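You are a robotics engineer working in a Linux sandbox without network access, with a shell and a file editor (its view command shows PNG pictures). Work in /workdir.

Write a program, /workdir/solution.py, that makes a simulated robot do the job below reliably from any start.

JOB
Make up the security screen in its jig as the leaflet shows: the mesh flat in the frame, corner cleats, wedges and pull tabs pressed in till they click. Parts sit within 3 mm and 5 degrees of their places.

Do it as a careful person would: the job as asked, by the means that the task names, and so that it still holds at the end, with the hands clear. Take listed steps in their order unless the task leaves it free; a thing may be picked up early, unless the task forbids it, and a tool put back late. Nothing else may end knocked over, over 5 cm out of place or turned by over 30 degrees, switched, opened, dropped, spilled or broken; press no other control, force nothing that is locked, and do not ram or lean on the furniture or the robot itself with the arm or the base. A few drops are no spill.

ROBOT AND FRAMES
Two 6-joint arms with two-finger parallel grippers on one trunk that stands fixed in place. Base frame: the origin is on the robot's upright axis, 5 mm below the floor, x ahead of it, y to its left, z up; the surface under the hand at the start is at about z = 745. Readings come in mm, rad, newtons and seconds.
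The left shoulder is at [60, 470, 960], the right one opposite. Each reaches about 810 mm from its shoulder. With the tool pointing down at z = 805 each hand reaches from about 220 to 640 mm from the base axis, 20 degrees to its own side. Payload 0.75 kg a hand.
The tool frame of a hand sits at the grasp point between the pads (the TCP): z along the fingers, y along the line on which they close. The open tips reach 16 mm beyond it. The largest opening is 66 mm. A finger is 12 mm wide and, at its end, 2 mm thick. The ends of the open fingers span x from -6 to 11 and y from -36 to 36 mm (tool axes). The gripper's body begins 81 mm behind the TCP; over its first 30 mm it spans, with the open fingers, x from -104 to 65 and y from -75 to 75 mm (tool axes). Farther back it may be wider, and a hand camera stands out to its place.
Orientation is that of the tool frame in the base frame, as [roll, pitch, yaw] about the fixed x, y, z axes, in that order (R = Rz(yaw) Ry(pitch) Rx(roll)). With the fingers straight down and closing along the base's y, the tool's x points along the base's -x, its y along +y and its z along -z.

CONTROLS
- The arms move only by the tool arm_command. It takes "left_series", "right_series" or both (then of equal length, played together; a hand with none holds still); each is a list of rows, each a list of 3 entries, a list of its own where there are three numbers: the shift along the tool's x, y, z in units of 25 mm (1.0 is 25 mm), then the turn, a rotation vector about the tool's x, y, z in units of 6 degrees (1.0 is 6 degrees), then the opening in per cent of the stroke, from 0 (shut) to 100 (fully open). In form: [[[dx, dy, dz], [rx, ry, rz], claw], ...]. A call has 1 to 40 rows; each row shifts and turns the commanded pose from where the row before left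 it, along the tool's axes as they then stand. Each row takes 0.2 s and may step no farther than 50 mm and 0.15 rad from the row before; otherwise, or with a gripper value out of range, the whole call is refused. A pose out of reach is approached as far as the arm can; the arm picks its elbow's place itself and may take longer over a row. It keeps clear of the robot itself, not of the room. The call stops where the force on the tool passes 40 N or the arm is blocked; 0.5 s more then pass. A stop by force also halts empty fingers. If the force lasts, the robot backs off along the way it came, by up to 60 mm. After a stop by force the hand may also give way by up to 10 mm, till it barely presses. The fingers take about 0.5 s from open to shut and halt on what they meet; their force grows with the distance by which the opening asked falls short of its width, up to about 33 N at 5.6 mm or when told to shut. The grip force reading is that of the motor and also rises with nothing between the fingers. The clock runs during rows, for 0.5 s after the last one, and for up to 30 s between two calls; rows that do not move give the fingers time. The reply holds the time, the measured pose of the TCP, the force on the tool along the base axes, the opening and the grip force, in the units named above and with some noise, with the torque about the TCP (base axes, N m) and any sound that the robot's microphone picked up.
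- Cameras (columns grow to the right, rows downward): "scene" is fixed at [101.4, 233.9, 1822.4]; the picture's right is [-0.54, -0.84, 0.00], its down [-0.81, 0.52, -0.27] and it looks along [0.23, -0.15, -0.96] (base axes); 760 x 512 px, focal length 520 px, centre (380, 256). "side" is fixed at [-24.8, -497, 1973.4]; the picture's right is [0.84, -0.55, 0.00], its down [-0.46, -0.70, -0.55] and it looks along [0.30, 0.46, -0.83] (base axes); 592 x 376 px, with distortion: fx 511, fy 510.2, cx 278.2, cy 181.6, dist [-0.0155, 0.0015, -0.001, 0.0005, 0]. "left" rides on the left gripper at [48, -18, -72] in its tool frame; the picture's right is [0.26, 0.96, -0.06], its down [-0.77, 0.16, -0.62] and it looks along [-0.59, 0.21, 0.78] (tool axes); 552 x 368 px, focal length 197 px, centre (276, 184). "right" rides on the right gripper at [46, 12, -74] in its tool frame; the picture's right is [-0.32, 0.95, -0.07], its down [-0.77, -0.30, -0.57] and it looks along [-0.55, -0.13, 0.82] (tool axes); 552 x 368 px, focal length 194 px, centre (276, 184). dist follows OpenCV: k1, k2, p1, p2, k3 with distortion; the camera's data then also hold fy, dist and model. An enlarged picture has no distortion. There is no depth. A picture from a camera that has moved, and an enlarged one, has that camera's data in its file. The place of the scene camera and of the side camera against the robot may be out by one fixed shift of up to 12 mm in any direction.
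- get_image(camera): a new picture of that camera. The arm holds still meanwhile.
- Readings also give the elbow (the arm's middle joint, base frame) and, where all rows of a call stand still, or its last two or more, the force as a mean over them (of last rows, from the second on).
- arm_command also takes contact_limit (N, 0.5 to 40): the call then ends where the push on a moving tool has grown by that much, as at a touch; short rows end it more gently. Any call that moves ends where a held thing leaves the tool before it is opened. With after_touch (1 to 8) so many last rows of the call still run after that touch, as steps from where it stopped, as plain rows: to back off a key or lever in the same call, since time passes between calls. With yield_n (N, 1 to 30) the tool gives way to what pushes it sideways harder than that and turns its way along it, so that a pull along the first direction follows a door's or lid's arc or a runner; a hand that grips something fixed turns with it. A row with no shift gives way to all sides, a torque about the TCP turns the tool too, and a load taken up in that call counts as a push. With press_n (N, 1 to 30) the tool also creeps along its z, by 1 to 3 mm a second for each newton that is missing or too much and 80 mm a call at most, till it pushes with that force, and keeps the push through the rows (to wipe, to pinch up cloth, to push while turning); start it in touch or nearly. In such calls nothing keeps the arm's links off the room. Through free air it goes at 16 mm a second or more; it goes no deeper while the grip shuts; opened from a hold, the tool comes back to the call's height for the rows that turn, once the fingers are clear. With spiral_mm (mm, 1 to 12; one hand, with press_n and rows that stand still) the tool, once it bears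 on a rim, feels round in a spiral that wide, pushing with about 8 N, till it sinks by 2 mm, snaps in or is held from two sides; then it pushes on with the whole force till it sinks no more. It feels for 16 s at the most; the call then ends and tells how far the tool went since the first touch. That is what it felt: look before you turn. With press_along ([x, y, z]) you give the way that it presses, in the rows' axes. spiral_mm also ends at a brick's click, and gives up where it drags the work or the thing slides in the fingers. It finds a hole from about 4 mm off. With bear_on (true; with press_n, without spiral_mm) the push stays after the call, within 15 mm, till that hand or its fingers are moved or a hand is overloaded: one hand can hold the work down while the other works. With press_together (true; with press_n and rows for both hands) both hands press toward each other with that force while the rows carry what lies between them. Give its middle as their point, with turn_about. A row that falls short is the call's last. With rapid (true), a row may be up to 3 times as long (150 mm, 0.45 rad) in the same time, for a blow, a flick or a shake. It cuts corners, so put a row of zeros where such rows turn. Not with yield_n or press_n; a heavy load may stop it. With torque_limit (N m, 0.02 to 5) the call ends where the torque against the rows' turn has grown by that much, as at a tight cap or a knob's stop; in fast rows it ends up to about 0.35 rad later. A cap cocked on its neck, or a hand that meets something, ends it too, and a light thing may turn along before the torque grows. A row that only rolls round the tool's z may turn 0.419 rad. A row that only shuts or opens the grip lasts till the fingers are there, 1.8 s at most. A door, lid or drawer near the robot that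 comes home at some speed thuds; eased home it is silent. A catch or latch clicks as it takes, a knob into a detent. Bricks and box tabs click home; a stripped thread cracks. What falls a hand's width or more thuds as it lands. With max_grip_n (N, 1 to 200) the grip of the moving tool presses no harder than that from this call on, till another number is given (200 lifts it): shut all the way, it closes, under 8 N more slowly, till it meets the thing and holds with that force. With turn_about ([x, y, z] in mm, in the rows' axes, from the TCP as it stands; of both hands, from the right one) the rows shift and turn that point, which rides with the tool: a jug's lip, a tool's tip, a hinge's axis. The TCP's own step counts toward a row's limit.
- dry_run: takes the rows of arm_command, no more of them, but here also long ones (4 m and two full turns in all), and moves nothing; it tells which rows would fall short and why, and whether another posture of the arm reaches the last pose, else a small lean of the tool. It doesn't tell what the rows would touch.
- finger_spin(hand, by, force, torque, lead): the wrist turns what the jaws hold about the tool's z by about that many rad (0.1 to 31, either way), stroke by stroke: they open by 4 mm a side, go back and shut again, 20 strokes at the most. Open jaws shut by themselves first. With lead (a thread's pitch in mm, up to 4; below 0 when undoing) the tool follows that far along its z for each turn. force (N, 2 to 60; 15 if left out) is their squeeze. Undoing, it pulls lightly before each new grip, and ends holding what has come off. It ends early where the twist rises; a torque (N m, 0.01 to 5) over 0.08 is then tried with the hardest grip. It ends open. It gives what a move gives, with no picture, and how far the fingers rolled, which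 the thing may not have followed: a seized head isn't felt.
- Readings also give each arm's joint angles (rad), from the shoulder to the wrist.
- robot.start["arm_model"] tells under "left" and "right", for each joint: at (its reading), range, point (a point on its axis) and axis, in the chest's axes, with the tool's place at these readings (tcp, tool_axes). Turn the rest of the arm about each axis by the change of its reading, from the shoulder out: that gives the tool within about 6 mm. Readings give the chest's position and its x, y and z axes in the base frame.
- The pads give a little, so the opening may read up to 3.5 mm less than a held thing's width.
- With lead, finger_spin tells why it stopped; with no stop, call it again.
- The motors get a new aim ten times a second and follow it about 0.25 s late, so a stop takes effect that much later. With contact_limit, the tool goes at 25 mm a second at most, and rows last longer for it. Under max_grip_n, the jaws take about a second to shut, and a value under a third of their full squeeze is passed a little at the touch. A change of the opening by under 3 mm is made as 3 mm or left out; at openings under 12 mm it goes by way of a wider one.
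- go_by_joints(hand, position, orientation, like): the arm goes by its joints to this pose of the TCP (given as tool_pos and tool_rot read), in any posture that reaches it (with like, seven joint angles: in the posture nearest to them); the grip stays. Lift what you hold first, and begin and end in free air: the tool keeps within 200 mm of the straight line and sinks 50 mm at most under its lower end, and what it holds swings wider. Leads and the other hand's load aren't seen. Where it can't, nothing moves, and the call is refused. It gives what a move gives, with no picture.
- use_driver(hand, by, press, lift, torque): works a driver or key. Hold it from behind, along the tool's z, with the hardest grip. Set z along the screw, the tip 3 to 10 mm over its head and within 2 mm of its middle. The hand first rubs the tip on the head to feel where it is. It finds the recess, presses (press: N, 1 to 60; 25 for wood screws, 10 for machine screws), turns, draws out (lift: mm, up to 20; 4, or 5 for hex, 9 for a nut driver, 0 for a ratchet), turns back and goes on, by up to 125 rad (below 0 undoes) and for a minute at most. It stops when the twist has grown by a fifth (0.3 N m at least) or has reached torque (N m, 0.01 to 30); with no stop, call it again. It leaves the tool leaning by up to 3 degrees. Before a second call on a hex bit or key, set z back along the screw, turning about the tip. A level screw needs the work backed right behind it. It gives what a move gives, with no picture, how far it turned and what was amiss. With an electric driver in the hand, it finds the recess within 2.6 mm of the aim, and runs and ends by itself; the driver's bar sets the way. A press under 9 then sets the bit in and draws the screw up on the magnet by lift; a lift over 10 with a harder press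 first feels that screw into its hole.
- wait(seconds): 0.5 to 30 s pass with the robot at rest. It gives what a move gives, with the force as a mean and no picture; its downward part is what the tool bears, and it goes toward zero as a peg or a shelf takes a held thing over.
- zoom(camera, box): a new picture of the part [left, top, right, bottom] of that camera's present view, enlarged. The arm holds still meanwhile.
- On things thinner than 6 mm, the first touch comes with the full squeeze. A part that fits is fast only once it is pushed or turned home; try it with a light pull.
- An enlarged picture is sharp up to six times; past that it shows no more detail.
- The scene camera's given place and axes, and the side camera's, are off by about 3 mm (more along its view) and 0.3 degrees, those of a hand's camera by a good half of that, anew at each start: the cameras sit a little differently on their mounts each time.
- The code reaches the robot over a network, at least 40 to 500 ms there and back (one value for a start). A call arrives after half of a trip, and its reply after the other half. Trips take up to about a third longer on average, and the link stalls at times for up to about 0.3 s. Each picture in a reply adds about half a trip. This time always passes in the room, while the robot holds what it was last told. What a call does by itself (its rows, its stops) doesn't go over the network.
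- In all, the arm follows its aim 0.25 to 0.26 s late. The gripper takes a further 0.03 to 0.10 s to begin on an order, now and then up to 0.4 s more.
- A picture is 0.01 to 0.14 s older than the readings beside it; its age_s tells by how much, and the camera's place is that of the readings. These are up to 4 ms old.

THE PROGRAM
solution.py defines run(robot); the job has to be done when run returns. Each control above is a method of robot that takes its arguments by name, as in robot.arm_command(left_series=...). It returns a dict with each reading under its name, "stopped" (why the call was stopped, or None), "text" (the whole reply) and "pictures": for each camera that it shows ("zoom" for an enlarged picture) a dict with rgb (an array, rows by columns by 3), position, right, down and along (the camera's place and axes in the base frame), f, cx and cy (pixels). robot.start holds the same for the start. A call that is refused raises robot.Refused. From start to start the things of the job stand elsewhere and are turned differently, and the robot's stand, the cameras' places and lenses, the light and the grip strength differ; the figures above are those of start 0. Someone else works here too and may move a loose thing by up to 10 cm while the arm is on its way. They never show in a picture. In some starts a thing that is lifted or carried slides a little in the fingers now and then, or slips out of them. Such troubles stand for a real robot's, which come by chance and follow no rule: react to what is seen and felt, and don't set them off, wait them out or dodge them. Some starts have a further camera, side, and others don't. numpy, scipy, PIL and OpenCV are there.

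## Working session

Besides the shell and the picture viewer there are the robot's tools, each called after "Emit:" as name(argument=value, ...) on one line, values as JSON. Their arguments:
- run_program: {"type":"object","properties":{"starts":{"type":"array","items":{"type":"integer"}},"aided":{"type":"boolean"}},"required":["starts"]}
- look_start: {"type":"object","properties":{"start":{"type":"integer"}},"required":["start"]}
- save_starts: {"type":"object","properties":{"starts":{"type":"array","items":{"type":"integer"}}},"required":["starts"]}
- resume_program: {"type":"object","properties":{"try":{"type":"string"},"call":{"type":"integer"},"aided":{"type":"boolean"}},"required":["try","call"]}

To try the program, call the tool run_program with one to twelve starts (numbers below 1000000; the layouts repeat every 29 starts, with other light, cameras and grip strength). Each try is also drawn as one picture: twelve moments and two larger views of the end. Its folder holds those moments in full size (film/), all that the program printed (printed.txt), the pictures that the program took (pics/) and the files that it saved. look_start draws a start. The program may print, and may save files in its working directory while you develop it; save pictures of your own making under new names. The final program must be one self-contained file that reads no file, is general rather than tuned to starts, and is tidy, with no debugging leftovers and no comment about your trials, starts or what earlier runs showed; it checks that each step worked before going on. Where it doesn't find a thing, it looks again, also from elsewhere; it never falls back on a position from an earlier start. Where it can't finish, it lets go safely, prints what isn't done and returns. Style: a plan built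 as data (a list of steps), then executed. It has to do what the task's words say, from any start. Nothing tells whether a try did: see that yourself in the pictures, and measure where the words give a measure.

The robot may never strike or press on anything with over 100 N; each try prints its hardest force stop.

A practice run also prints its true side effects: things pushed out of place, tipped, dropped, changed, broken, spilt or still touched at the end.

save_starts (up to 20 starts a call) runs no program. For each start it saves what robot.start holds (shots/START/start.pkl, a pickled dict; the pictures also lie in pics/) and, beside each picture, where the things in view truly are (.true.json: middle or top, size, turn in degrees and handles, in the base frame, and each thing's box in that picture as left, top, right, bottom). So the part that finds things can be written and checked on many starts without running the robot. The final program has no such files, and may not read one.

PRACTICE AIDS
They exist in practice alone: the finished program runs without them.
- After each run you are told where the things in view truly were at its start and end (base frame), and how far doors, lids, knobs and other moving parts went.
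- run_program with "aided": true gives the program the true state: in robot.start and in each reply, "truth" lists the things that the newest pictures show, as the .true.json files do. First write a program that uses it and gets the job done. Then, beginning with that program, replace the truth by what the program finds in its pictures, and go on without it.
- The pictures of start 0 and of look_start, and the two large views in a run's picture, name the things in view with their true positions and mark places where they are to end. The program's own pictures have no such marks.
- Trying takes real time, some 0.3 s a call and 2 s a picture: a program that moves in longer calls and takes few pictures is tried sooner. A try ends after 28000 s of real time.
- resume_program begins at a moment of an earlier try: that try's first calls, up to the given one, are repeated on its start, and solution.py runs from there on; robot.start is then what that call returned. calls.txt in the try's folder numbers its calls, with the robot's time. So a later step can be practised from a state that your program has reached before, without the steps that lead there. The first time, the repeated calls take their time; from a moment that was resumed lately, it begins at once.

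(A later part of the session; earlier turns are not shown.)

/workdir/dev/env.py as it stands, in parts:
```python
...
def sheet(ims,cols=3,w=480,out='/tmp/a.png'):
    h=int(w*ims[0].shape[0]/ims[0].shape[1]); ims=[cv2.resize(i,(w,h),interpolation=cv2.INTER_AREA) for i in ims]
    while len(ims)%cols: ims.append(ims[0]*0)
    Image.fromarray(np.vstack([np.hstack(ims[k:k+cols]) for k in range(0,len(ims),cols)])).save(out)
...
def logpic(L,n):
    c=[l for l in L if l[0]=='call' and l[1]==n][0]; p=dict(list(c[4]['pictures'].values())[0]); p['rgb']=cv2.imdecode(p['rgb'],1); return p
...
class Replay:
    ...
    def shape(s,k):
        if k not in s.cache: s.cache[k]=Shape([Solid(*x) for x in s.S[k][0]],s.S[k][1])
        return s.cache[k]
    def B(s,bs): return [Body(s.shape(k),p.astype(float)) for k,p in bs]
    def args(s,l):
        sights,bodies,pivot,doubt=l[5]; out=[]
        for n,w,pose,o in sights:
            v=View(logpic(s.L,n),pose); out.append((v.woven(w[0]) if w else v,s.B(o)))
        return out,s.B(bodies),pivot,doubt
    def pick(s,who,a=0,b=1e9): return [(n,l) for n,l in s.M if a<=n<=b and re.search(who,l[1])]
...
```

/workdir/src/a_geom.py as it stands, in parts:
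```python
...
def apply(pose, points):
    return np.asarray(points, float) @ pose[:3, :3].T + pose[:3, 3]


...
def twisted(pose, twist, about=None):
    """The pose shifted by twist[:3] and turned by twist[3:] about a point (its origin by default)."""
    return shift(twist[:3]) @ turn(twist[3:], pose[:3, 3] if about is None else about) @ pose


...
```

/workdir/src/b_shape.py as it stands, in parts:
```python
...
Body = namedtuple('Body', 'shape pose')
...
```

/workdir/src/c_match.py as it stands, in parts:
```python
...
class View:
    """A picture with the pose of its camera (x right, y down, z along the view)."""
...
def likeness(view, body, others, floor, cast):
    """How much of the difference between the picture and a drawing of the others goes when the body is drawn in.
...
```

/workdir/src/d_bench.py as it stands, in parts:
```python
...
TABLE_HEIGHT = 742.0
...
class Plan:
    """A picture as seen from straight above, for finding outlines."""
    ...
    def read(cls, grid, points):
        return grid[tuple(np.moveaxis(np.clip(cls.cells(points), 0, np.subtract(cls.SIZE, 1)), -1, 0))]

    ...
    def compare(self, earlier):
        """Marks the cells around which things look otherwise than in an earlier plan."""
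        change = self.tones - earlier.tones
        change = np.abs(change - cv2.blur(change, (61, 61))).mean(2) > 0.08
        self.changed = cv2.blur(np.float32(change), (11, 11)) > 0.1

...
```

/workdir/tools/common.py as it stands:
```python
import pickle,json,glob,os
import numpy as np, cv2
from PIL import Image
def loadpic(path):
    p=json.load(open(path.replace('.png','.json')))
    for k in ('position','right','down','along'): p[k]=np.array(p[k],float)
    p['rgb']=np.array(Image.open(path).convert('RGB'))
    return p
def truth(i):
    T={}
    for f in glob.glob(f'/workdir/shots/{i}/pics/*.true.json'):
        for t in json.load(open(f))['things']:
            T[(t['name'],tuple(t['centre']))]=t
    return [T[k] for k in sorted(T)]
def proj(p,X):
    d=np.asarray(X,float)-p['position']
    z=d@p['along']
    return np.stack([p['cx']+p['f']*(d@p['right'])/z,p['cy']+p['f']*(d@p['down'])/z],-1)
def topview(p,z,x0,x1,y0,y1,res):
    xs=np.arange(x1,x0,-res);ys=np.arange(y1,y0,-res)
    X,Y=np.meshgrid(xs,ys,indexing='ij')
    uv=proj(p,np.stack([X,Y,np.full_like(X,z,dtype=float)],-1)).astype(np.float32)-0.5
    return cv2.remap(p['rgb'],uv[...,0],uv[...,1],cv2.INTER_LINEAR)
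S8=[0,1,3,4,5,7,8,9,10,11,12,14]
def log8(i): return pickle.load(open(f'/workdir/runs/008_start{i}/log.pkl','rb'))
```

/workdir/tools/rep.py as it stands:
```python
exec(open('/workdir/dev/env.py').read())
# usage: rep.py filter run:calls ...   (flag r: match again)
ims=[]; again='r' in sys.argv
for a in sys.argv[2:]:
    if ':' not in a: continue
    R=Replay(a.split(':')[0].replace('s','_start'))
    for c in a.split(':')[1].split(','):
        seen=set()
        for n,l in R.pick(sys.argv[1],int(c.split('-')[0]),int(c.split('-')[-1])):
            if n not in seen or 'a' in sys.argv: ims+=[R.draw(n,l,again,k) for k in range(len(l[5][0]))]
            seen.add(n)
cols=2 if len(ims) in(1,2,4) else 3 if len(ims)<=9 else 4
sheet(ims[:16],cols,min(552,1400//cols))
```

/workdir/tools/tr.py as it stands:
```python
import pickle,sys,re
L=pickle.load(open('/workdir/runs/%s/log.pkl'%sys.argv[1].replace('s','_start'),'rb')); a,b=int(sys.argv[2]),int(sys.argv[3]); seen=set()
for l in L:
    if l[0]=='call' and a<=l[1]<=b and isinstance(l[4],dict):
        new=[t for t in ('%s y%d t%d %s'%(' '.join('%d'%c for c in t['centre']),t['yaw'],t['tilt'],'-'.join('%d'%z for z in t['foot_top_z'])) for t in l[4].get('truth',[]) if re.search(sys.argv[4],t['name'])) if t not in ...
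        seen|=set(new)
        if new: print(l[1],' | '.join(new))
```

```bash
cd /workdir; python3 tools/show.py 021_start8 318 340 m | cut -c1-120; python3 tools/show.py 021_start9 265 282 m | cut -c1-120; python3 tools/rep.py refind 021s8:318-345 021s9:265-340
```

```text
322    look.learn 0.76/335 [ 0.3  0.4  0.  -0.   0.1 -0. ]
322    refind.learn 0.28/37 [-0.4 -0.8  0.6  0.2 -0.4 -0.1]
327    find.examine 0.48/206 [-1.2  1.1 -0.1  0.1 -0.   0.3]
327    find.examine 0.27/114 [ 7.1 10.   0.   0.1 -0.   0.3]
328    find.examine 0.76/264 [ 1.5 -1.3 -0.   0.   0.3  1.3]
329    find.examine 0.44/150 [ 0.1  2.2  0.  -1.6 14.5  0.3]
329    find.examine 0.39/155 [ 1.6  4.4  0.2 -0.1 -2.9  0.2]
329    find.examine 0.41/133 [ 4.2 11.4 -0.8  0.6 -1.9  0.4]
329    find.examine 0.38/137 [ -0.2   4.9  -1.3   2.4 -16.7   0.5]
329    find.examine 0.45/191 [ 2.6  3.  -0.1  0.3 -2.3  0.3]
329    find.examine 0.41/149 [ 3.8  4.2  0.1 -1.2 13.8  0.4]
330    find.examine 0.35/126 [-1.5 -0.2 -0.3 -1.9  5.9  1.8]
330    find.examine 0.27/104 [-1.  -0.9  0.1 -0.2 -6.3  1.9]
330    find.examine 0.27/88 [ 1.4 -1.2  0.6 -2.9 24.1  2.5]
330    find.examine 0.27/108 [-9.5 -2.3 -2.  -2.8 15.2  2.1]
330    find.examine 0.30/128 [  0.5   0.3   1.1   0.7 -10.8   1.9]
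330    find.examine 0.31/116 [-11.4  -2.7  -1.9   0.6  -6.4   0.6]
331    survey.examine 0.56/250 [ 0.8 -0.6 -0.1  0.1  0.5 -0.1]
331    survey.examine 0.28/124 [ 8.8  8.3  0.   0.1  0.  -0. ]
334    look.learn 0.74/302 [ 0.   0.1 -0.2 -0.1  0.1 -0.1]
334    refind.learn 0.20/22 [-0.3 -1.3  0.2  1.9 -4.2  0.2]
339    find.examine 0.48/208 [-0.9  1.1 -0.1  0.1  0.5  0.2]
339    find.examine 0.27/114 [ 7.1 10.   0.   0.1 -0.   0.3]
340    find.examine 0.76/259 [ 1.5 -1.3 -0.   0.   0.3  1.3]
269    look.learn 0.72/265 [ 0.1  0.9 -0.1 -0.  -0.1  0. ]
269    refind.learn 0.16/24 [-0.8  0.4  0.2 -0.   0.1  0.4]
274    find.examine 0.41/177 [-1.3  0.4 -0.1 -0.1  1.1 -0.5]
274    find.examine 0.23/100 [-12.  -10.2  -0.    0.2   0.   -0.3]
275    find.examine 0.54/206 [ 3.2  0.6  0.1  0.8 -3.3 -2.3]
276    find.examine 0.15/55 [-1.2 -4.1 -1.  -0.9 -6.4  2.6]
276    find.examine 0.13/46 [ -1.4  -1.7  -0.4  -0.6 -10.3   3.3]
276    find.examine 0.08/26 [-0.3 -3.  -0.6 -0.3  0.1  0.7]
276    find.examine 0.16/72 [-2.8 -0.3  0.  -0.1 -3.6  1.8]
276    find.examine 0.10/36 [ 0.7 -4.3 -0.9 -1.  -9.   3.1]
276    find.examine 0.17/61 [-3.  -2.5 -0.4  0.2  1.1  0.6]
277    find.examine 0.39/146 [ 2.5 -3.   0.3 -0.3  5.  -1.2]
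277    find.examine 0.33/136 [ 3.1 -4.7  0.4  1.5 -9.5 -1.2]
277    find.examine 0.36/123 [ 6.2 -2.5  0.9 -0.2  4.  -1.2]
277    find.examine 0.31/115 [ -2.2  -5.9  -0.6   1.9 -13.4  -1.2]
277    find.examine 0.20/91 [  1.8  -2.3   0.5   1.8 -10.8  -1.1]
277    find.examine 0.36/122 [-10.3  -2.2  -2.   -1.    9.5  -1.2]
278    find.examine 0.41/147 [ 2.9 -0.4  0.   0.  -0.   0.2]
278    find.examine 0.47/152 [  0.8   1.3  -0.2   1.9 -13.8   0.2]
278    find.examine 0.42/137 [ 6.4  2.   0.5  1.1 -5.8  0.3]
278    find.examine 0.55/161 [  2.9   0.9   0.3   2.5 -29.3   0.2]
278    find.examine 0.48/204 [ 3.8  1.   1.1 -0.8 -1.4  0.1]
278    find.examine 0.34/129 [ 3.   0.   0.   0.  -0.3  0.4]
279    find.examine 0.29/104 [ -1.5  -7.1  -1.2   0.1   5.8 -10.3]
279    find.examine 0.13/50 [-1.9  3.8 -0.7 -1.3  5.1 -4.6]
279    find.examine 0.10/31 [-2.2  4.5 -0.4  0.4 -0.5 -1.1]
279    find.examine 0.29/118 [-11.5  -2.4  -1.7  -3.1  13.1 -10.5]
279    find.examine 0.29/117 [  0.4  -6.2   0.5   6.3 -10.7 -10.3]
279    find.examine 0.24/87 [-11.8  -8.4  -3.2   4.4  -8.  -10.6]
280    find.examine 0.39/142 [ 1.3 -9.1 -2.3 -0.5 -5.4 -0.1]
280    find.examine 0.40/156 [ 1.1 -0.6  0.1  0.3 -3.9  0.5]
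280    find.examine 0.39/135 [  5.2  -5.1  -1.1   0.2 -11.3   0.4]
280    find.examine 0.35/127 [-0.1  2.9  0.4  0.4 -3.7  0.5]
280    find.examine 0.47/198 [ 3.3 -9.1 -2.  -0.9 -1.7  0.2]
280    find.examine 0.39/150 [ 1.8 -6.6 -1.5 -0.5 -6.2 -0. ]
281    find.examine 0.13/40 [-1.   0.8 -0.   0.  -0.   0.2]
281    find.examine 0.11/37 [-4.7 -2.6 -0.   0.  -0.   2.2]
281    find.examine 0.13/34 [ 2.  -0.5  0.  -0.  -0.  -0.1]
281    find.examine 0.14/54 [ 0.6 -2.8  0.  -0.   0.  -0.1]
281    find.examine 0.14/55 [ 1.3  1.3  0.  -0.   0.  -1.5]
281    find.examine 0.13/43 [-0.6 -0.  -0.  -0.   0.  -0.7]
282    find.examine 0.23/85 [-2.1 -0.6  0.2  1.3 -5.2 -1.5]
282    find.examine 0.40/155 [-10.3  -6.5  -2.4   1.7  -4.   -6.6]
282    find.examine 0.59/137 [ -7.9   0.6  -1.3   3.5 -10.2  -6.5]
282    find.examine 0.16/56 [-7.7 -1.3 -1.7  1.8 -9.3 -0.7]
282    find.examine 0.49/204 [-10.   -2.2  -1.8   1.2  -1.4  -6.5]
282    find.examine 0.42/156 [-10.9  -5.   -2.2   1.8  -5.8  -6.7]
```

View /tmp/a.png

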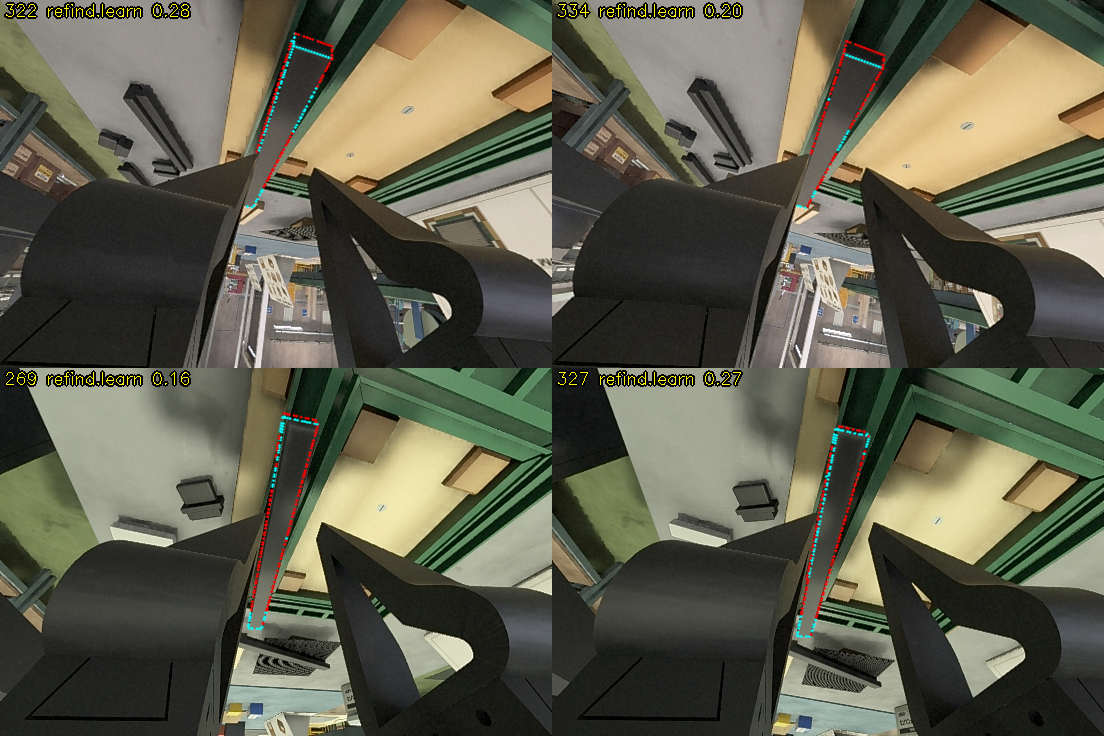

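```bash
cd /workdir; sed -n 48,275p src/c_match.py; grep -n "^YELLOW\|^GREEN\|DARK, \|DARK =" src/b_shape.py | head -3; sed -n 60,80p dev/env.py
```

```text
def first_hits(view, pixels, bodies, floor):
    """Depth, point, normal and colour of what the models show at the pixels; the table is the backdrop."""
    eye, rays = view.pose[:3, 3], view.rays(pixels)
    depth = (floor - eye[2]) / np.minimum(rays[:, 2], -1e-3)
    normals, colours = np.tile(Z, (len(rays), 1)), np.tile(np.array(GREY, float), (len(rays), 1))
    nearest = np.full(len(rays), np.inf)
    for shape, pose in bodies:
        hit, length, normal, colour = shape.cast(apply(inv(pose), eye), rays @ pose[:3, :3])
        nearer = length < nearest[hit]
        hit = hit[nearer]
        nearest[hit], normals[hit], colours[hit] = length[nearer], normal[nearer] @ pose[:3, :3].T, colour[nearer]
    return nearest, eye + rays * np.where(np.isfinite(nearest), nearest, depth)[:, None], normals, colours


def heights_under(points, bodies, floor):
    """The height of the topmost of the bodies at the place of each point."""
    eye = np.r_[np.mean(points, 0)[:2], 1e5]
    heights = np.full(len(points), float(floor))
    rays = np.c_[points[:, :2], heights] - eye
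    for shape, pose in bodies:
        hit, length = shape.cast(apply(inv(pose), eye), rays @ pose[:3, :3])[:2]
        heights[hit] = np.maximum(heights[hit], eye[2] + length * rays[hit, 2])
    return heights


def drawings(view, pixels, bodies, floor):
    """The log colours of the models, lit from above.  Dark parts mirror that light more or less where they are level."""
    _, spots, normals, colours = first_hits(view, pixels, bodies, floor)
    light = np.maximum(normals[:, 2], 0) * (heights_under(spots, bodies, floor) < spots[:, 2] + 1)
    dark, rounded = colours.max(1) < 100, (colours == DARK).all(1)
    shiny = dark & (light > 0.97)
    for shape, pose in bodies:
        shiny[rounded] &= np.abs(shape.distance(apply(inv(pose), spots[rounded] - 1.5 * Z)) + 0.5) > 0.51
    colours *= (0.4 + np.where(dark, 0.3, 0.6) * light ** 2)[:, None]
    return np.log([colours + sheen * shiny[:, None] + 20 for sheen in (5, 30, 60, 90)])


def likeness(view, body, others, floor, cast):
    """How much of the difference between the picture and a drawing of the others goes when the body is drawn in.

    cast is the log colour in which the camera sees the grey table.
    """
    def features(tones):
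        tones = (tones - tones.mean((1, 2), keepdims=True)) @ (np.eye(3) - 0.17)
        return tones.reshape(len(tones), -1)

    def misfit(bodies):
        drawn = features(drawings(view, pixels, bodies, floor))
        return np.min([cdist(gain * drawn, seen, 'sqeuclidean') / (seen ** 2).sum(1) for gain in (0.55, 0.75, 1.0)])

    corners, depth = view.project(apply(body.pose, body.shape.corners))
    millimetre = view.focal / max(depth.mean(), 40)
    rim = np.clip(corners[:, None] + 5 * millimetre * np.array(QUARTERS), -1e4, 1e4)
    area = cv2.fillConvexPoly(np.zeros(view.rgb.shape[:2], np.uint8), cv2.convexHull(np.int32(rim).reshape(-1, 2)), 1)
    pixels = np.random.default_rng(0).permutation(np.argwhere(area)[:, ::-1])[:2000]
    if len(pixels) < 100:
        return 0.0
    shifts = 0.4 * millimetre * (np.argwhere(np.ones((13, 13))) - 6)
    seen = features(sample(np.log(view.smooth + 20), pixels + shifts[:, None]) - cast)
    return 1 - misfit([body, *others]) / misfit(others)


def visible_edges(view, bodies, others, most=700):
    """Points on those edges of the bodies that should show in the view, with the contrast to expect."""
    eye, found = view.pose[:3, 3], []
    for shape, pose in bodies:
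        points, tangents = apply(pose, shape.points), shape.tangents @ pose[:3, :3].T
        pixels, depth = view.project(points)
        run = view.project(points + Shape.SPACING * tangents)[0] - pixels
        rank = shape.rank / np.maximum(np.linalg.norm(run, axis=1), 1e-6)
        use = view.shows(pixels) & (depth > 20) & (rank < 0.3)
        found.append((points[use], tangents[use], pixels[use], depth[use], unit(run[use]), rank[use],
                      shape.first[use] @ pose[:3, :3].T, shape.second[use] @ pose[:3, :3].T, shape.rounding[use]))
    found = [np.concatenate(column) for column in zip(*found)]
    facing = np.array([((eye - found[0]) * normals).sum(1) > 0 for normals in found[6:8]])
    use = np.flatnonzero(facing.any(0))
    use = use[np.argsort(found[5][use])[:3 * most]]
    points, tangents, pixels, depth, run, _, first, second, rounding = (column[use] for column in found)
    outline = ~facing.all(0)[use]
    across = run[:, ::-1] * (-1, 1)

    beside = np.vstack([pixels - 1.1 * across, pixels + 1.1 * across])
    hits = first_hits(view, beside, [*bodies, *others], points[:, 2].min(initial=eye[2]) - 1)
    depths, spots, normals, colours = (np.array(np.split(column, 2)) for column in hits)
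    own = np.abs(((points - spots) * normals).sum(2)) < 0.1
    tones = np.log(colours * (0.65 + 0.35 * normals[..., 2:]) + 20)
    step = np.log((colours[1] + 20) / (colours[0] + 20))
    lighter = step.mean(1, keepdims=True)
    by_hue = (np.abs(lighter) < 0.2) & (np.ptp(step, axis=1, keepdims=True) > 0.35)
    contrast = np.where(by_hue, 1.5 * (step - lighter), tones[1] - tones[0])
    strength = np.linalg.norm(contrast, axis=1)
    seen = (own | (depths > depth)).all(0) & ((strength > 0.02) | ~own.all(0) | (normals[0] != normals[1]).any(1))

    skin = unit(np.cross(points - eye, tangents))
    skin = np.where(outline[:, None], skin * np.sign((skin * (first + second)).sum(1))[:, None], unit(first + second))
    points = points + rounding[:, None] * (skin - first - second)
    blur = np.hypot(1, np.where(outline, 0.1, 0.6) * rounding * view.focal / depth)
    sure = (strength > 0.45) & (colours[0] != colours[1]).any(1)
    use = np.flatnonzero(seen)[:most]
    return Edges(points[use], across[use], (unit(contrast) * sure[:, None])[use],
                 np.where(sure, 1.0, np.clip(strength, 0.25, 0.6))[use], blur[use])


def edge_rates(view, edges, pivot):
    """How far each edge point moves across its edge, in pixels, for each component of a twist."""
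    pixels, depth = view.project(edges.points)
    slope = np.c_[edges.normals * view.focal, -(edges.normals * (pixels - view.centre)).sum(1)] / depth[:, None]
    slope = slope @ view.pose[:3, :3].T
    return np.c_[slope, np.cross(edges.points - pivot, slope)]


def edge_evidence(steps, contrast, half):
    """How much the steps of log colour look like the expected edges, from 0 to 1."""
    size = np.where(contrast.any(-1), np.maximum((steps * contrast).sum(-1), 0) / 2, np.linalg.norm(steps, axis=-1))
    return size ** 2 / (size ** 2 + half ** 2)


def edge_peaks(view, edges, reach, count):
    """The likeliest picture edges across each model edge: their offsets in pixels and their evidence."""
    offsets = np.arange(-reach - 2, reach + 2.01, 0.5)
    lines = view.project(edges.points)[0][:, None] + offsets[:, None] * edges.normals[:, None]
    along = edges.normals[:, None, ::-1] * (-1, 1)
    profile = sum(sample(view.smooth, lines + k * along) for k in (-2.4, -1.2, 0, 1.2, 2.4)) / 5
    slope = np.linalg.norm(profile[:, 4:-2] - profile[:, 2:-4], axis=2)
    before, here, after = slope[:, :-2], slope[:, 1:-1], slope[:, 2:]
    tones = np.log(profile + 20)
    evidence = edge_evidence(tones[:, 7:-1] - tones[:, 1:-7], edges.contrast[:, None], 0.12)
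    evidence *= (here >= before) & (here > after)
    places = offsets[4:-4] + np.clip(0.25 * (before - after) / np.minimum(before - 2 * here + after, -1e-6), -1, 1)
    best = np.argsort(-evidence, axis=1)[:, :count]
    return np.take_along_axis(places, best, 1), np.take_along_axis(evidence, best, 1)


def draws(covariance, count):
    """Twists spread by the covariance; the first is zero."""
    values, axes = np.linalg.eigh(covariance)
    noise = np.random.default_rng(count).standard_normal((count, 6))
    noise[0] = 0
    return noise * np.sqrt(np.maximum(values, 0)) @ axes.T


def distinct(twists, scores, rates, spacing, count):
    """The best twists that move the edges differently from each other."""
    metric, kept = rates.T @ rates / len(rates), []
    twists = twists[np.argsort(-scores)]
    while len(twists) and len(kept) < count:
        kept.append(twists[0])
        gaps = twists - twists[0]
        twists = twists[((gaps @ metric) * gaps).sum(1) > spacing ** 2]
    return kept


def rough_twists(view, edges, pivot, doubt, count):
    """Searches widely, on a blurred picture, for twists that lay the model's edges near edges."""
    rates = edge_rates(view, edges, pivot)
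    edges = Edges(*(column[:220] for column in edges))
    tones = np.log(view.smooth + 20)
    stiffness = np.linalg.inv(doubt)

    def scores(twists, blur):
        image = cv2.GaussianBlur(tones, (0, 0), blur)
        turns = Rotation.from_rotvec(twists[:, 3:]).as_matrix()
        pixels = view.project((edges.points - pivot) @ turns.transpose(0, 2, 1) + (pivot + twists[:, None, :3]))[0]
        steps = sample(image, pixels + 1.5 * blur * edges.normals) - sample(image, pixels - 1.5 * blur * edges.normals)
        fit = edge_evidence(steps, edges.contrast.astype(np.float32), 0.25) @ edges.weight / edges.weight.sum()
        return fit - 0.004 * ((twists @ stiffness) * twists).sum(1)

    twists = 1.2 * draws(doubt, 2500)
    for blur, keep in ((4.0, 24), (2.5, 16)):
        best = distinct(twists, scores(twists, blur), rates, 1.5 * blur, keep)
        local = np.linalg.inv(stiffness + rates.T @ rates / len(rates) / (0.6 * blur) ** 2)
        twists = (np.array(best)[:, None] + draws(local, 60)).reshape(-1, 6)
    return distinct(twists, scores(twists, 2.0), rates, 6.0, count)


def settle(rates, peaks, edges, stiffness, pull, twists, windows):
    """Moves each twist to where the model's edges lie on peaks; gives the best, its fit and information."""
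    places, evidence = (column.astype(np.float32) for column in peaks)
    products = (rates[:, :, None] * rates[:, None]).reshape(-1, 36)
    for window in windows:
        width = (window * edges.blur).astype(np.float32)
        moved = (twists @ rates.T).astype(np.float32)
        bond = evidence / (1 + ((places - moved[..., None]) / width[:, None]) ** 2) ** 2
        choice = bond.argmax(2)
        aims = places[np.arange(len(places)), choice]
        bond = np.take_along_axis(bond, choice[..., None], 2)[..., 0] * edges.weight
        weights = bond / width ** 2
        information = (weights @ products).reshape(-1, 6, 6)
        twists = np.linalg.solve(information + stiffness, ((weights * aims) @ rates + stiffness @ pull)[..., None])[..., 0]
    best = np.argmax(bond.sum(1) - 0.7 * (((twists - pull) @ stiffness) * (twists - pull)).sum(1))
    return twists[best], bond[best].sum(), information[best]


def match(sights, bodies, pivot, doubt):
    """The rigid motion of the bodies that fits the pictures best.

    sights are pairs of a view and the other bodies in it; doubt is the covariance of a twist about the pivot.
    """
    stiffness = np.linalg.inv(doubt)
    nothing = Match(np.eye(4), np.zeros((6, 6)), -np.inf, 0.0, 0.0)

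    def refined(motion, reach, starts, windows):
        moved = [Body(shape, motion @ pose) for shape, pose in bodies]
        about = apply(motion, pivot)
        traced = [(view, visible_edges(view, moved, others)) for view, others in sights]
        traced = [(view, edges) for view, edges in traced if len(edges.points) > 5]
        if not traced:
            return nothing
        rates = np.vstack([edge_rates(view, edges, about) for view, edges in traced])
        peaks = [np.vstack(column) for column in zip(*(edge_peaks(*pair, reach, 2 + reach // 4) for pair in traced))]
        edges = Edges(*(np.concatenate(column) for column in zip(*(edges for _, edges in traced))))
        local = np.linalg.inv(stiffness + rates.T @ rates / len(rates) / (reach / 5) ** 2)
        pull = -twist_between(np.eye(4), motion, pivot)
        twist, fit, information = settle(rates, peaks, edges, stiffness, pull, draws(local, starts), windows)
        total = edges.weight.sum()
        score = fit - 0.3 * total - 0.7 * (twist - pull) @ stiffness @ (twist - pull)
        return Match(twisted(motion, twist, about), information, score, fit / total, fit)

    view, others = sights[0]
    edges = visible_edges(view, bodies, others)
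    if len(edges.points) <= 5:
        return nothing
    rates = edge_rates(view, edges, pivot)
    spread = np.sqrt(((rates @ doubt) * rates).sum(1).mean())
    twists = rough_twists(view, edges, pivot, doubt, 3) if spread > 4 else [np.zeros(6)]
    trials = [refined(twisted(np.eye(4), twist, pivot), 12, 40, (4, 3, 2.5, 2, 1.5, 1.5)) for twist in twists]
8:WHITE, DARK, BLACK = (225, 222, 210), (58, 58, 56), (44, 44, 44)
149:    return [block((-half, half), (-8, 8), (7, 15), DARK, 1.5),
150:            block((-tongue, tongue), (-3, 3), (0, 7), DARK, foot=(1.1, 1.4))]
    def B(s,bs): return [Body(s.shape(k),p.astype(float)) for k,p in bs]
    def args(s,l):
        sights,bodies,pivot,doubt=l[5]; out=[]
        for n,w,pose,o in sights:
            v=View(logpic(s.L,n),pose); out.append((v.woven(w[0]) if w else v,s.B(o)))
        return out,s.B(bodies),pivot,doubt
    def pick(s,who,a=0,b=1e9): return [(n,l) for n,l in s.M if a<=n<=b and re.search(who,l[1])]
    def draw(s,n,l,again=False,k=0,filt=False):
        sights,bodies,pivot,doubt=s.args(l)
        if again: m=match(sights,bodies,pivot,doubt); M,sh=m.motion,m.share
        else: M,sh=twisted(np.eye(4),l[4],pivot),l[2]
        v,o=sights[k]
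        return label(overlay(v,[Body(b.shape,M@b.pose) for b in bodies],o,im=np.ascontiguousarray((v.smooth*1.5).clip(0,255).astype('u1')) if filt else None),'%d %s %.2f'%(n,l[1],sh))
class Dummy: pass
def state_at(r,n,L=None):
    """Fitter as saved at the last step end before call n."""
    L=L or loadlog(r); k=0; blob=None
    for l in L:
        if l[0]=='call': k=l[1]
        if l[0]=='state' and k<=n: blob=l[1]
    rb=Dummy(); rb.start=dict([l[1] for l in L if l[0]=='start'][0]); rb.start['pictures']={k:{**p,'rgb':cv2.imdecode(p['rgb'],1)} for k,p in rb.start['pictures'].items()}
```

```bash
cd /workdir; sed -n 275,292p src/c_match.py; sed -n '/def learn/,/^$/p' src/e_kin.py; sed -n 5,8p src/b_shape.py; cat > dev/t_refind.py <<'E'
exec(open('/workdir/dev/env.py').read())
for r in sorted(glob.glob('/workdir/runs/%s_start*'%sys.argv[1])):
    R=Replay(r[14:]); TR={l[1]:l[4].get('truth',[]) for l in R.L if l[0]=='call' and isinstance(l[4],dict)}; out=[]; offs=[]; last=None
    for n,l in R.pick('refind'):
        b=R.B(l[5][1])[0]; P=twisted(np.eye(4),l[4],l[5][2])@b.pose; size=b.shape.high-b.shape.low
        name='mesh sheet' if size[2]<3 else 'tab' if size[2]>22 else 'cleat' if size[0]<60 else 'bar' if size[1]>25 else 'wedge'
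        mid=apply(P,b.shape.middle); T=[(np.array(t['centre'])-mid,t['tilt']) for t in TR[n] if name in t['name'] and 'board' not in t['name']]
        d,tilt=min(T,key=lambda x:np.linalg.norm(x[0])) if T else (np.full(3,99),0)
        if l[2]>.6 and name=='bar': offs.append(d)
        if l[2]<.42 and name!='mesh sheet' and (last is None or np.linalg.norm(mid-last)>3):
            last=mid; (v,o),=R.args(l)[0]
            out.append('%d %s d%.0f t%d/%.0f sh%.2f lk%.2f'%(n,name,np.linalg.norm(d-np.median(offs,axis=0)) if offs else -1,tilt,np.degrees(np.arccos(P[2,2].clip(-1,1))),l[2],likeness(v,Body(b.shape,P),o,TABLE_HEIGHT,0)))
    if out: print(r[14:],' | '.join(out),flush=True)
E
(python3 dev/t_refind.py 018; python3 dev/t_refind.py 021) > /tmp/o1 & python3 dev/t_refind.py 019; wait; cat /tmp/o1
```

```text
    trials = [refined(twisted(np.eye(4), twist, pivot), 12, 40, (4, 3, 2.5, 2, 1.5, 1.5)) for twist in twists]
    trials = [refined(trial.motion, 6, 8, (2.5, 2, 1.5, 1.5)) for trial in sorted(trials, key=lambda t: -t.score)[:2]]
    return refined(max(trials, key=lambda trial: trial.score).motion, 4, 1, (1.5, 1.3, 1.3, 1.3))


def best_guess(sights, shape, pivot, guesses):
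    """Matches each guess of (pose, doubt, head start); gives the pose that fits best and the share of its edges."""
    trials = [(match(sights, [Body(shape, pose)], pivot, doubt), pose, start) for pose, doubt, start in guesses]
    found, pose, _ = max(trials, key=lambda trial: trial[0].score + trial[2])
    return found.motion @ pose, found.share


def match_weave(view, body):
    """The pose of a level wire mesh near the body's, and the share of it in which the period of its wires shows."""
    (shape, pose), fine, size = body, 6, 2560
    pitch, marks = WIRE_PITCH * shape.high[0] / MESH_LONG, np.arange(-65, 65, 1 / fine)
    grid, wave = np.dstack(np.meshgrid(pitch * marks, pitch * marks, 1.0, indexing='ij')), np.exp(2j * np.pi * marks)

    def learn(self, view, camera, pivot, landmarks, others, play=doubt_of(0.25, 0.08), least=0.45):
        """Corrects the values and the view's pose by where the landmarks show, given the play that they have.

Body = namedtuple('Body', 'shape pose')

GREY, YELLOW, BROWN, GREEN = (120, 120, 118), (215, 180, 105), (190, 140, 80), (48, 92, 60)
WHITE, DARK, BLACK = (225, 222, 210), (58, 58, 56), (44, 44, 44)
019_start10 152 bar d80 t0/0 sh0.04 lk-0.12
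019_start12 824 wedge d179 t0/2 sh0.05 lk-0.58
019_start13 792 wedge d15 t0/4 sh0.16 lk-0.11
019_start2 39 bar d-1 t0/0 sh0.26 lk-0.01
019_start5 818 wedge d231 t0/79 sh0.30 lk-1.12 | 992 wedge d16 t0/159 sh0.36 lk-0.17 | 994 wedge d17 t0/159 sh0.34 lk-0.15
019_start6 191 bar d30 t0/20 sh0.40 lk-0.46 | 399 bar d18 t0/89 sh0.40 lk0.09 | 436 bar d17 t0/91 sh0.38 lk0.09 | 472 bar d19 t0/89 sh0.41 lk0.09 | 510 bar d17 t0/90 sh0.37 lk0.09 | 546 bar d17 t0/89 sh0.41 lk0.09
019_start8 209 bar d3 t0/0 sh0.42 lk0.06 | 1047 wedge d269 t0/0 sh0.13 lk0.11
018_start11 61 bar d-1 t0/7 sh0.38 lk-0.40 | 96 bar d-1 t0/1 sh0.41 lk0.07 | 159 bar d1 t0/1 sh0.40 lk0.06
018_start4 36 bar d-1 t0/0 sh0.12 lk-0.27
021_start12 278 wedge d3 t49/53 sh0.35 lk0.45
021_start8 87 bar d-1 t0/1 sh0.40 lk0.14 | 322 wedge d1 t0/0 sh0.28 lk0.31
021_start9 269 wedge d4 t0/0 sh0.16 lk0.16 | 327 wedge d5 t0/7 sh0.27 lk0.07 | 501 wedge d4 t0/1 sh0.21 lk0.12 | 559 wedge d5 t0/10 sh0.30 lk0.05 | 675 wedge d4 t0/4 sh0.18 lk-0.06 | 694 wedge d5 t0/7 sh0.27 lk0.01 | 818 wedge d5 t90/94 sh0.41 lk0.18
```

```bash
cd /workdir; cat > /tmp/t1.py <<'E'
exec(open('/workdir/dev/env.py').read())
R=Replay('021_start9'); L=R.L
sc=[l[1] for l in L if l[0]=='call' and l[2]=='get_image' and l[3]['camera']=='scene']; print(sc)
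a,b=[Plan(View(logpic(L,n)),np.zeros(Plan.SIZE,bool)) for n in ([n for n in sc if n<180][-1],[n for n in sc if n>200][0])]
b.compare(a)
ims=[(np.exp(p.tones)*110).clip(0,255).astype('u1') for p in (a,b)]
ims[1][cv2.morphologyEx(np.uint8(b.changed),cv2.MORPH_GRADIENT,np.ones((2,2)))>0]=(255,0,0)
sheet([np.ascontiguousarray(i[::-1,::-1]) for i in ims],2,700)
last=None
for n,l in R.pick('examine',202,248):
    B=R.B(l[5][1])[0]
    if n!=last: print('\n' if n%4==0 else '',n,(B.shape.high-B.shape.low)[:2].round().astype(int),l[5][2].round().astype(int),end=' ')
    last=n
E
python3 /tmp/t1.py
```

```text
[5, 7, 65, 101, 125, 165, 206, 273, 331, 389, 447, 505, 563, 621, 679, 698, 751, 770, 842]
 207 [150 168] [ 390 -232  751] 
 208 [193 129] [ 568 -186  743]  209 [222  17] [ 497 -190  750]  210 [222  17] [ 408 -199  760]  211 [222  17] [ 472 -182  750] 
 212 [222  17] [ 359 -179  768]  213 [222  17] [ 420 -135  750]  214 [222  17] [ 436 -213  767]  215 [222  17] [ 472 -200  750] 
 216 [222  17] [ 635 -157  755]  217 [222  17] [ 298 -211  768]  218 [222  17] [ 466 -123  774]  219 [222  17] [ 318 -262  768] 
 220 [222  17] [ 483 -159  774]  221 [122  17] [ 321 -239  760]  222 [122  17] [ 627 -135  756]  223 [122  17] [ 462 -103  750] 
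 224 [52 52] [ 391 -164  767]  225 [52 52] [ 391 -164  767]  226 [52 52] [ 405 -105  750]  227 [52 52] [ 405 -105  750] 
 228 [52 52] [ 369 -186  768]  229 [52 52] [ 369 -186  768]  230 [52 52] [ 319 -166  776]  231 [52 52] [ 319 -166  776] 
 232 [52 52] [ 396 -186  768]  233 [52 52] [ 396 -186  768]  234 [52 52] [ 446 -287  767]  235 [52 52] [ 446 -287  767] 
 236 [52 52] [ 438 -218  767]  237 [52 52] [ 438 -218  767]  238 [52 52] [ 414 -196  767]  239 [52 52] [ 414 -196  767] 
 240 [52 52] [ 436 -253  767]  241 [52 52] [ 436 -253  767]  242 [52 52] [ 406 -164  767]  243 [52 52] [ 406 -164  767] 
 244 [52 52] [ 421 -267  767]  245 [52 52] [ 421 -267  767]  246 [52 52] [ 468 -265  766]  247 [52 52] [ 468 -265  766] 
 248 [150 168] [ 388 -232  751] 
```

View /tmp/a.png

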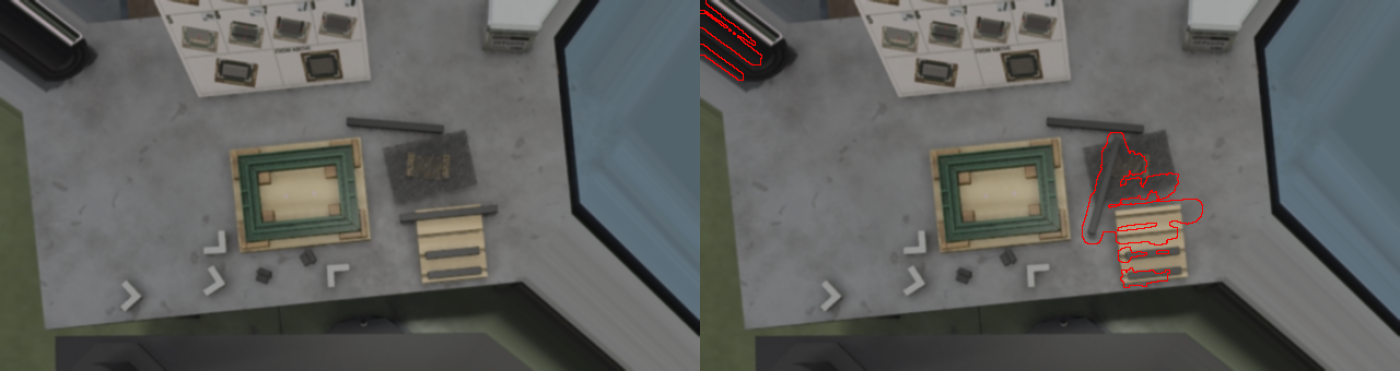

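```bash
cd /workdir; f(){ python3 tools/show.py $1 $2 $3 n | cut -c1-130 | grep -v "! pick\|! seat\|! relay" | sed 's/  */ /g'; }; f 021_start12 225 310; python3 tools/tr.py 021s12 225 310 'long mesh'; echo; f 021_start9 800 908;  python3 tools/tr.py 021s9 815 908 'short mesh' | tr '\n' ';'; echo; f 021_start8 480 560
```

```text
229 survey lw1.5[ 444 -165 750] lw1.8[ 595 -150 749]/49
248 survey lw1.8[ 595 -150 749]/49 lw1.3[ 447 -169 750]/90
258 watch_load TRUE d[16 2 -7] tilt 94 vs 95
258 pick w 14.7 in hand [-0.6 2.3 -0.1 -1.1 0.4 0.1]
260 watch_load TRUE d[16 2 -6] tilt 55 vs 56
262 watch_load TRUE d[16 3 -7] tilt 55 vs 56
265 lower [ 0.2 0. 1.6 -0.4 -0.1 -0.2]
274 survey lw1.3[489 -93 773]/51 lw1.8[ 595 -150 749]/49
274 relay right cost 13.1 at [72.2 -3.9 7.7] z [-10. -80.] to [489.3 -93.8 775.4]
287 survey lw1.3[489 -93 773]/51 lw1.8[ 595 -150 749]/49
301 watch_load TRUE d[19 6 0] tilt 38 vs 52
301 pick w 15.7 in hand [13.4 0. 0.1 1.1 -1.2 -0.4]
303 watch_load TRUE d[15 2 -2] tilt 14 vs 2
306 watch_load TRUE d[15 2 -2] tilt 13 vs 0
225 461 -166 742 y10 t49 730-753 | 613 -147 742 y17 t49 730-753
238 463 -165 745 y10 t106 735-755
239 463 -166 743 y11 t90 735-752
256 463 -167 744 y11 t93 735-753
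257 463 -168 780 y11 t94 771-789
259 505 -95 792 y20 t55 780-804
261 507 -93 776 y20 t55 765-788
263 505 -92 771 y20 t55 759-783
264 505 -91 771 y20 t55 759-783
265 506 -91 771 y20 t55 759-782
266 505 -90 769 y18 t49 757-780
299 507 -82 770 y17 t39 758-781
300 503 -81 795 y17 t38 782-808
301 503 -81 795 y17 t38 781-808
302 556 8 798 y-85 t14 787-809
304 556 8 782 y-86 t13 770-795
305 558 9 780 y-86 t13 768-793
306 557 9 780 y-86 t13 767-792
307 558 10 779 y-86 t13 768-791
308 559 9 781 y-85 t13 769-793
309 556 7 778 y-86 t13 767-790
310 560 9 780 y-86 t13 768-792

815 survey sw1.6[ 321 -239 760] sw1.1[509 21 769]/90
825 watch_load TRUE d[ 1 -11 -4] tilt 90 vs 89
825 pick w 15.0 in hand [ 0.8 -1.3 -0.3 0.7 0.4 0.1]
827 watch_load TRUE d[ 1 -15 -10] tilt 122 vs 57
830 watch_load TRUE d[ -6 -17 -13] tilt 123 vs 55
832 watch_load TRUE d[ -6 -18 -15] tilt 122 vs 56
835 watch_load TRUE d[ -6 -16 -11] tilt 122 vs 56
838 lower [ 3.6 10.1 2.8 0. -0.4 1.1]
880 survey sw1.6[ 321 -239 760] sw1.4[ 456 -131 749]/49
880 relay right cost 11.1 at [-48.3 -3.4 8.1] z [ 20. -70.] to [388.6 -91.7 748.8]
891 watch_load TRUE d[ -7 -12 -6] tilt 0 vs 4
891 pick w 16.1 in hand [-0.3 0.1 -0.1 -0.2 0.1 -0.3]
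893 watch_load TRUE d[ -3 -11 -5] tilt 4 vs 1
897 watch_load TRUE d[ -4 -10 -5] tilt 4 vs 0
900 lower [-0.4 -1.1 1.6 0.1 0.2 0.3]
902 press 6.0 False
903 watch_load TRUE d[ -3 -10 -5] tilt 1 vs 1
905 arm_command None ['heard: snap']
906 press 30.0 True
908 seat right cost 0.8 at [-12.9 0. 12.2] z [-35. 0.] off [-0.6 -0.1 -0.5 -0.7 -0.1 0.2] click True
815 511 10 770 y6 t90 761-779 | 314 -251 754 y95 t0 746-762;823 511 10 771 y6 t90 761-780;824 508 6 797 y6 t91 788-806;825 508 6 798 y6 t90 789-806;826 385 -103 770 y1 t122 756-784;827 385 -104 770 y1 t122 756-784;828 387 -111 748 y-2 t123 736-761;829 384 -109 748 y-2 t123 736-760;830 384 -108 748 y-2 t123 736-759;831 380 -111 747 y-2 t122 736-759;833 383 -113 747 y-2 t122 736-759;834 381 -111 748 y-1 t122 736-760;836 382 -109 747 y-1 t122 735-759;837 383 -108 747 y-1 t122 735-759;838 383 -107 747 y-1 t122 735-759;839 383 -109 745 y-3 t90 736-753;889 313 -251 754 y95 t0 746-762;890 312 -250 789 y95 t0 780-798;891 312 -250 789 y95 t0 781-798;892 506 -2 793 y-175 t4 784-802;893 506 -3 792 y-175 t4 783-801;894 507 0 776 y-175 t4 767-785;895 506 -1 777 y-175 t4 768-786;896 508 -1 778 y-175 t4 769-787;898 507 -1 767 y-175 t4 758-776;899 507 0 767 y-175 t3 758-776;900 508 0 766 y-175 t3 758-775;901 508 0 765 y-175 t1 757-774;902 508 0 766 y-175 t1 757-775;903 509 0 766 y-175 t1 757-775;904 509 0 766 y-175 t1 757-774;905 508 0 765 y-175 t0 756-773;907 508 0 765 y-175 t0 757-773;
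480 DROP [ 506. -157.3 808.6]
488 survey lw1.2[ 452 -587 749]/48 lw1.2[ 502 -185 759]
498 watch_load TRUE d[ 8 -7 -1] tilt 3 vs 3
498 pick w 15.6 in hand [-0.2 0. 0.3 -0.8 -1.6 -0.3]
500 watch_load TRUE d[ 8 -7 -5] tilt 3 vs 3
503 watch_load TRUE d[ 8 -8 -5] tilt 2 vs 2
506 watch_load TRUE d[ 9 -8 -7] tilt 2 vs 0
508 watch_load TRUE d[ 8 -8 -5] tilt 2 vs 2
511 watch_load TRUE d[ 8 -7 -5] tilt 2 vs 1
514 lower [ 2.2 -3.1 9.1 -0.7 0.1 0.1]
516 press 6.0 False
517 watch_load TRUE d[ 8 -7 -5] tilt 2 vs 2
520 watch_load TRUE d[ 9 -7 -6] tilt 1 vs 0
525 watch_load TRUE d[ 8 -8 -6] tilt 1 vs 0
527 watch_load TRUE d[ 8 -7 -5] tilt 1 vs 0
530 lower [ 1.3 -2.2 7. -0.5 -0.6 -0.2]
532 press 6.0 False
533 watch_load TRUE d[ 9 -7 -5] tilt 0 vs 1
539 press 30.0 False
540 watch_load TRUE d[ 8 -7 -5] tilt 0 vs 2
543 watch_load TRUE d[ 8 -7 -5] tilt 2 vs 0
545 watch_load TRUE d[ 8 -7 -5] tilt 2 vs 0
548 lower [ 1.8 -4.6 6.5 -1. -0.6 -0.2]
550 press 6.0 False
551 watch_load TRUE d[ 8 -8 -5] tilt 1 vs 1
556 arm_command stopped in row 2 (right hand): the force on the tool passed its limit at 44 N (the readings are from after the sto
556 press 30.0 False
557 watch_load TRUE d[ 8 -8 -5] tilt 0 vs 2
```

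```bash
cd /workdir; python3 tools/show.py 021_start12 230 239 vcm | cut -c1-150;  python3 tools/show.py 021_start12 294 301 vcm | cut -c1-150; python3 tools/rep.py 'refind|watch_load' 021s12:230-238,275-279,288-304
```

```text
231 arrive.follow.send r 27 444.4 [381.3, -163.7, 799.0] F [1.0, -0.4, 2.4] w 28.0
231 arrive [ 1.3  1.4 -0.7 -0.1 -0.1  0.2] lag [  2 -10   1  -8   1   5]
232    look.learn 0.70/211 [-0.5 -0.4  0.2 -0.1  0.  -0. ]
232    refind.learn 0.58/95 [-1.   0.8 -0.3 -3.6 -0.3 -0.4]
233 arrive.follow.send r 5 446.9 [381.0, -164.5, 778.8] F [0.6, 0.3, 2.9] w 28.0
233 arrive [ 1.8  0.8  2.4  0.1 -0.1  0. ] lag [  5  -4   3 -13  -1  12]
234 arrive.follow.send r 5 448.6 [379.8, -166.3, 775.9] F [1.8, 0.6, 2.3] w 28.0
234 arrive [ 0.7 -1.  -0.4 -0.1 -0.1  0. ] lag [ 6 -7  0 -5  0  6]
235    look.learn 0.64/109 [-0.3 -0.6  0.7 -0.  -0.  -0. ]
235    refind.learn 0.63/94 [-1.5  0.1  0.7 -2.3 -0.1 -0. ]
236 arrive.follow.send r 6 451.2 [378.3, -164.1, 777.5] F [0.6, -0.6, 3.6] w 28.0
236 arrive [ 0.3  0.4 -0.1  0.  -0.4 -0.2] lag [ 3 -8  1  2 -2 -7]
237 glide.follow.send r 3 452.6 [376.6, -167.0, 763.1] F [-1.4, -1.1, 2.9] w 28.0
237 glide [  0.3  -1.5 -13.1] err [-1.7 -1.4 -1.  -0.4  0.2  0.1]
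238 pick.grip.send r 2 454.0 [378.5, -164.7, 766.9] F [-2.8, -0.9, 8.0] w 7.1
239 free_hands.grip.send r 2 456.2 [378.4, -164.7, 766.8] F [0.4, -0.3, -0.4] w 19.0
294 arrive.follow.send l 6 565.5 [435.7, -93.5, 800.5] F [0.1, -1.3, 1.3] w 26.0
294 arrive [ 1.6  0.6  0.1 -0.1 -0.4  0.1] lag [  3 -12   2  -2  -4   0]
295 arrive.follow.send l 6 567.5 [434.1, -93.4, 798.7] F [0.4, -1.0, 1.8] w 26.0
295 arrive [-0.   0.7 -1.7  0.1 -0.3  0. ] lag [  5 -13  -3 -12  -2  10]
296 glide.follow.send l 4 569.0 [442.7, -100.6, 783.3] F [-6.0, 12.3, 6.5] w 26.2
296 glide [  4.1 -12.4 -17. ] err [4.  5.1 1.8 0.2 0.3 0.6]
297 pick.sink.send l 1 570.0 [444.0, -100.7, 783.1] F [-5.9, 11.2, 6.4] w 26.2
298 pick.sink.send l 1 571.0 [444.8, -100.5, 783.3] F [-2.8, 10.2, 7.3] w 26.2
299 pick.grip.send l 2 572.4 [449.2, -96.4, 780.1] F [-2.6, 10.5, 6.3] w 15.7
300 glide.follow.send l 4 573.9 [445.6, -95.4, 806.0] F [4.4, -8.8, -4.9] w 15.7
300 glide [ 0.  0. 35.] err [-4.3  0.8 -9.5  0.9  1.  -0.3]
301    look.learn 0.61/135 [-0.4 -0.1 -0.1  0.1 -0.1 -0. ]
301    watch_load.best_guess 0.26/25 [-0.   0.1  0.2 -0.3 -0.3 -0.4]
301    watch_load.best_guess 0.31/30 [ 0.8  2.   2.4  1.   6.1 -2.9]
```

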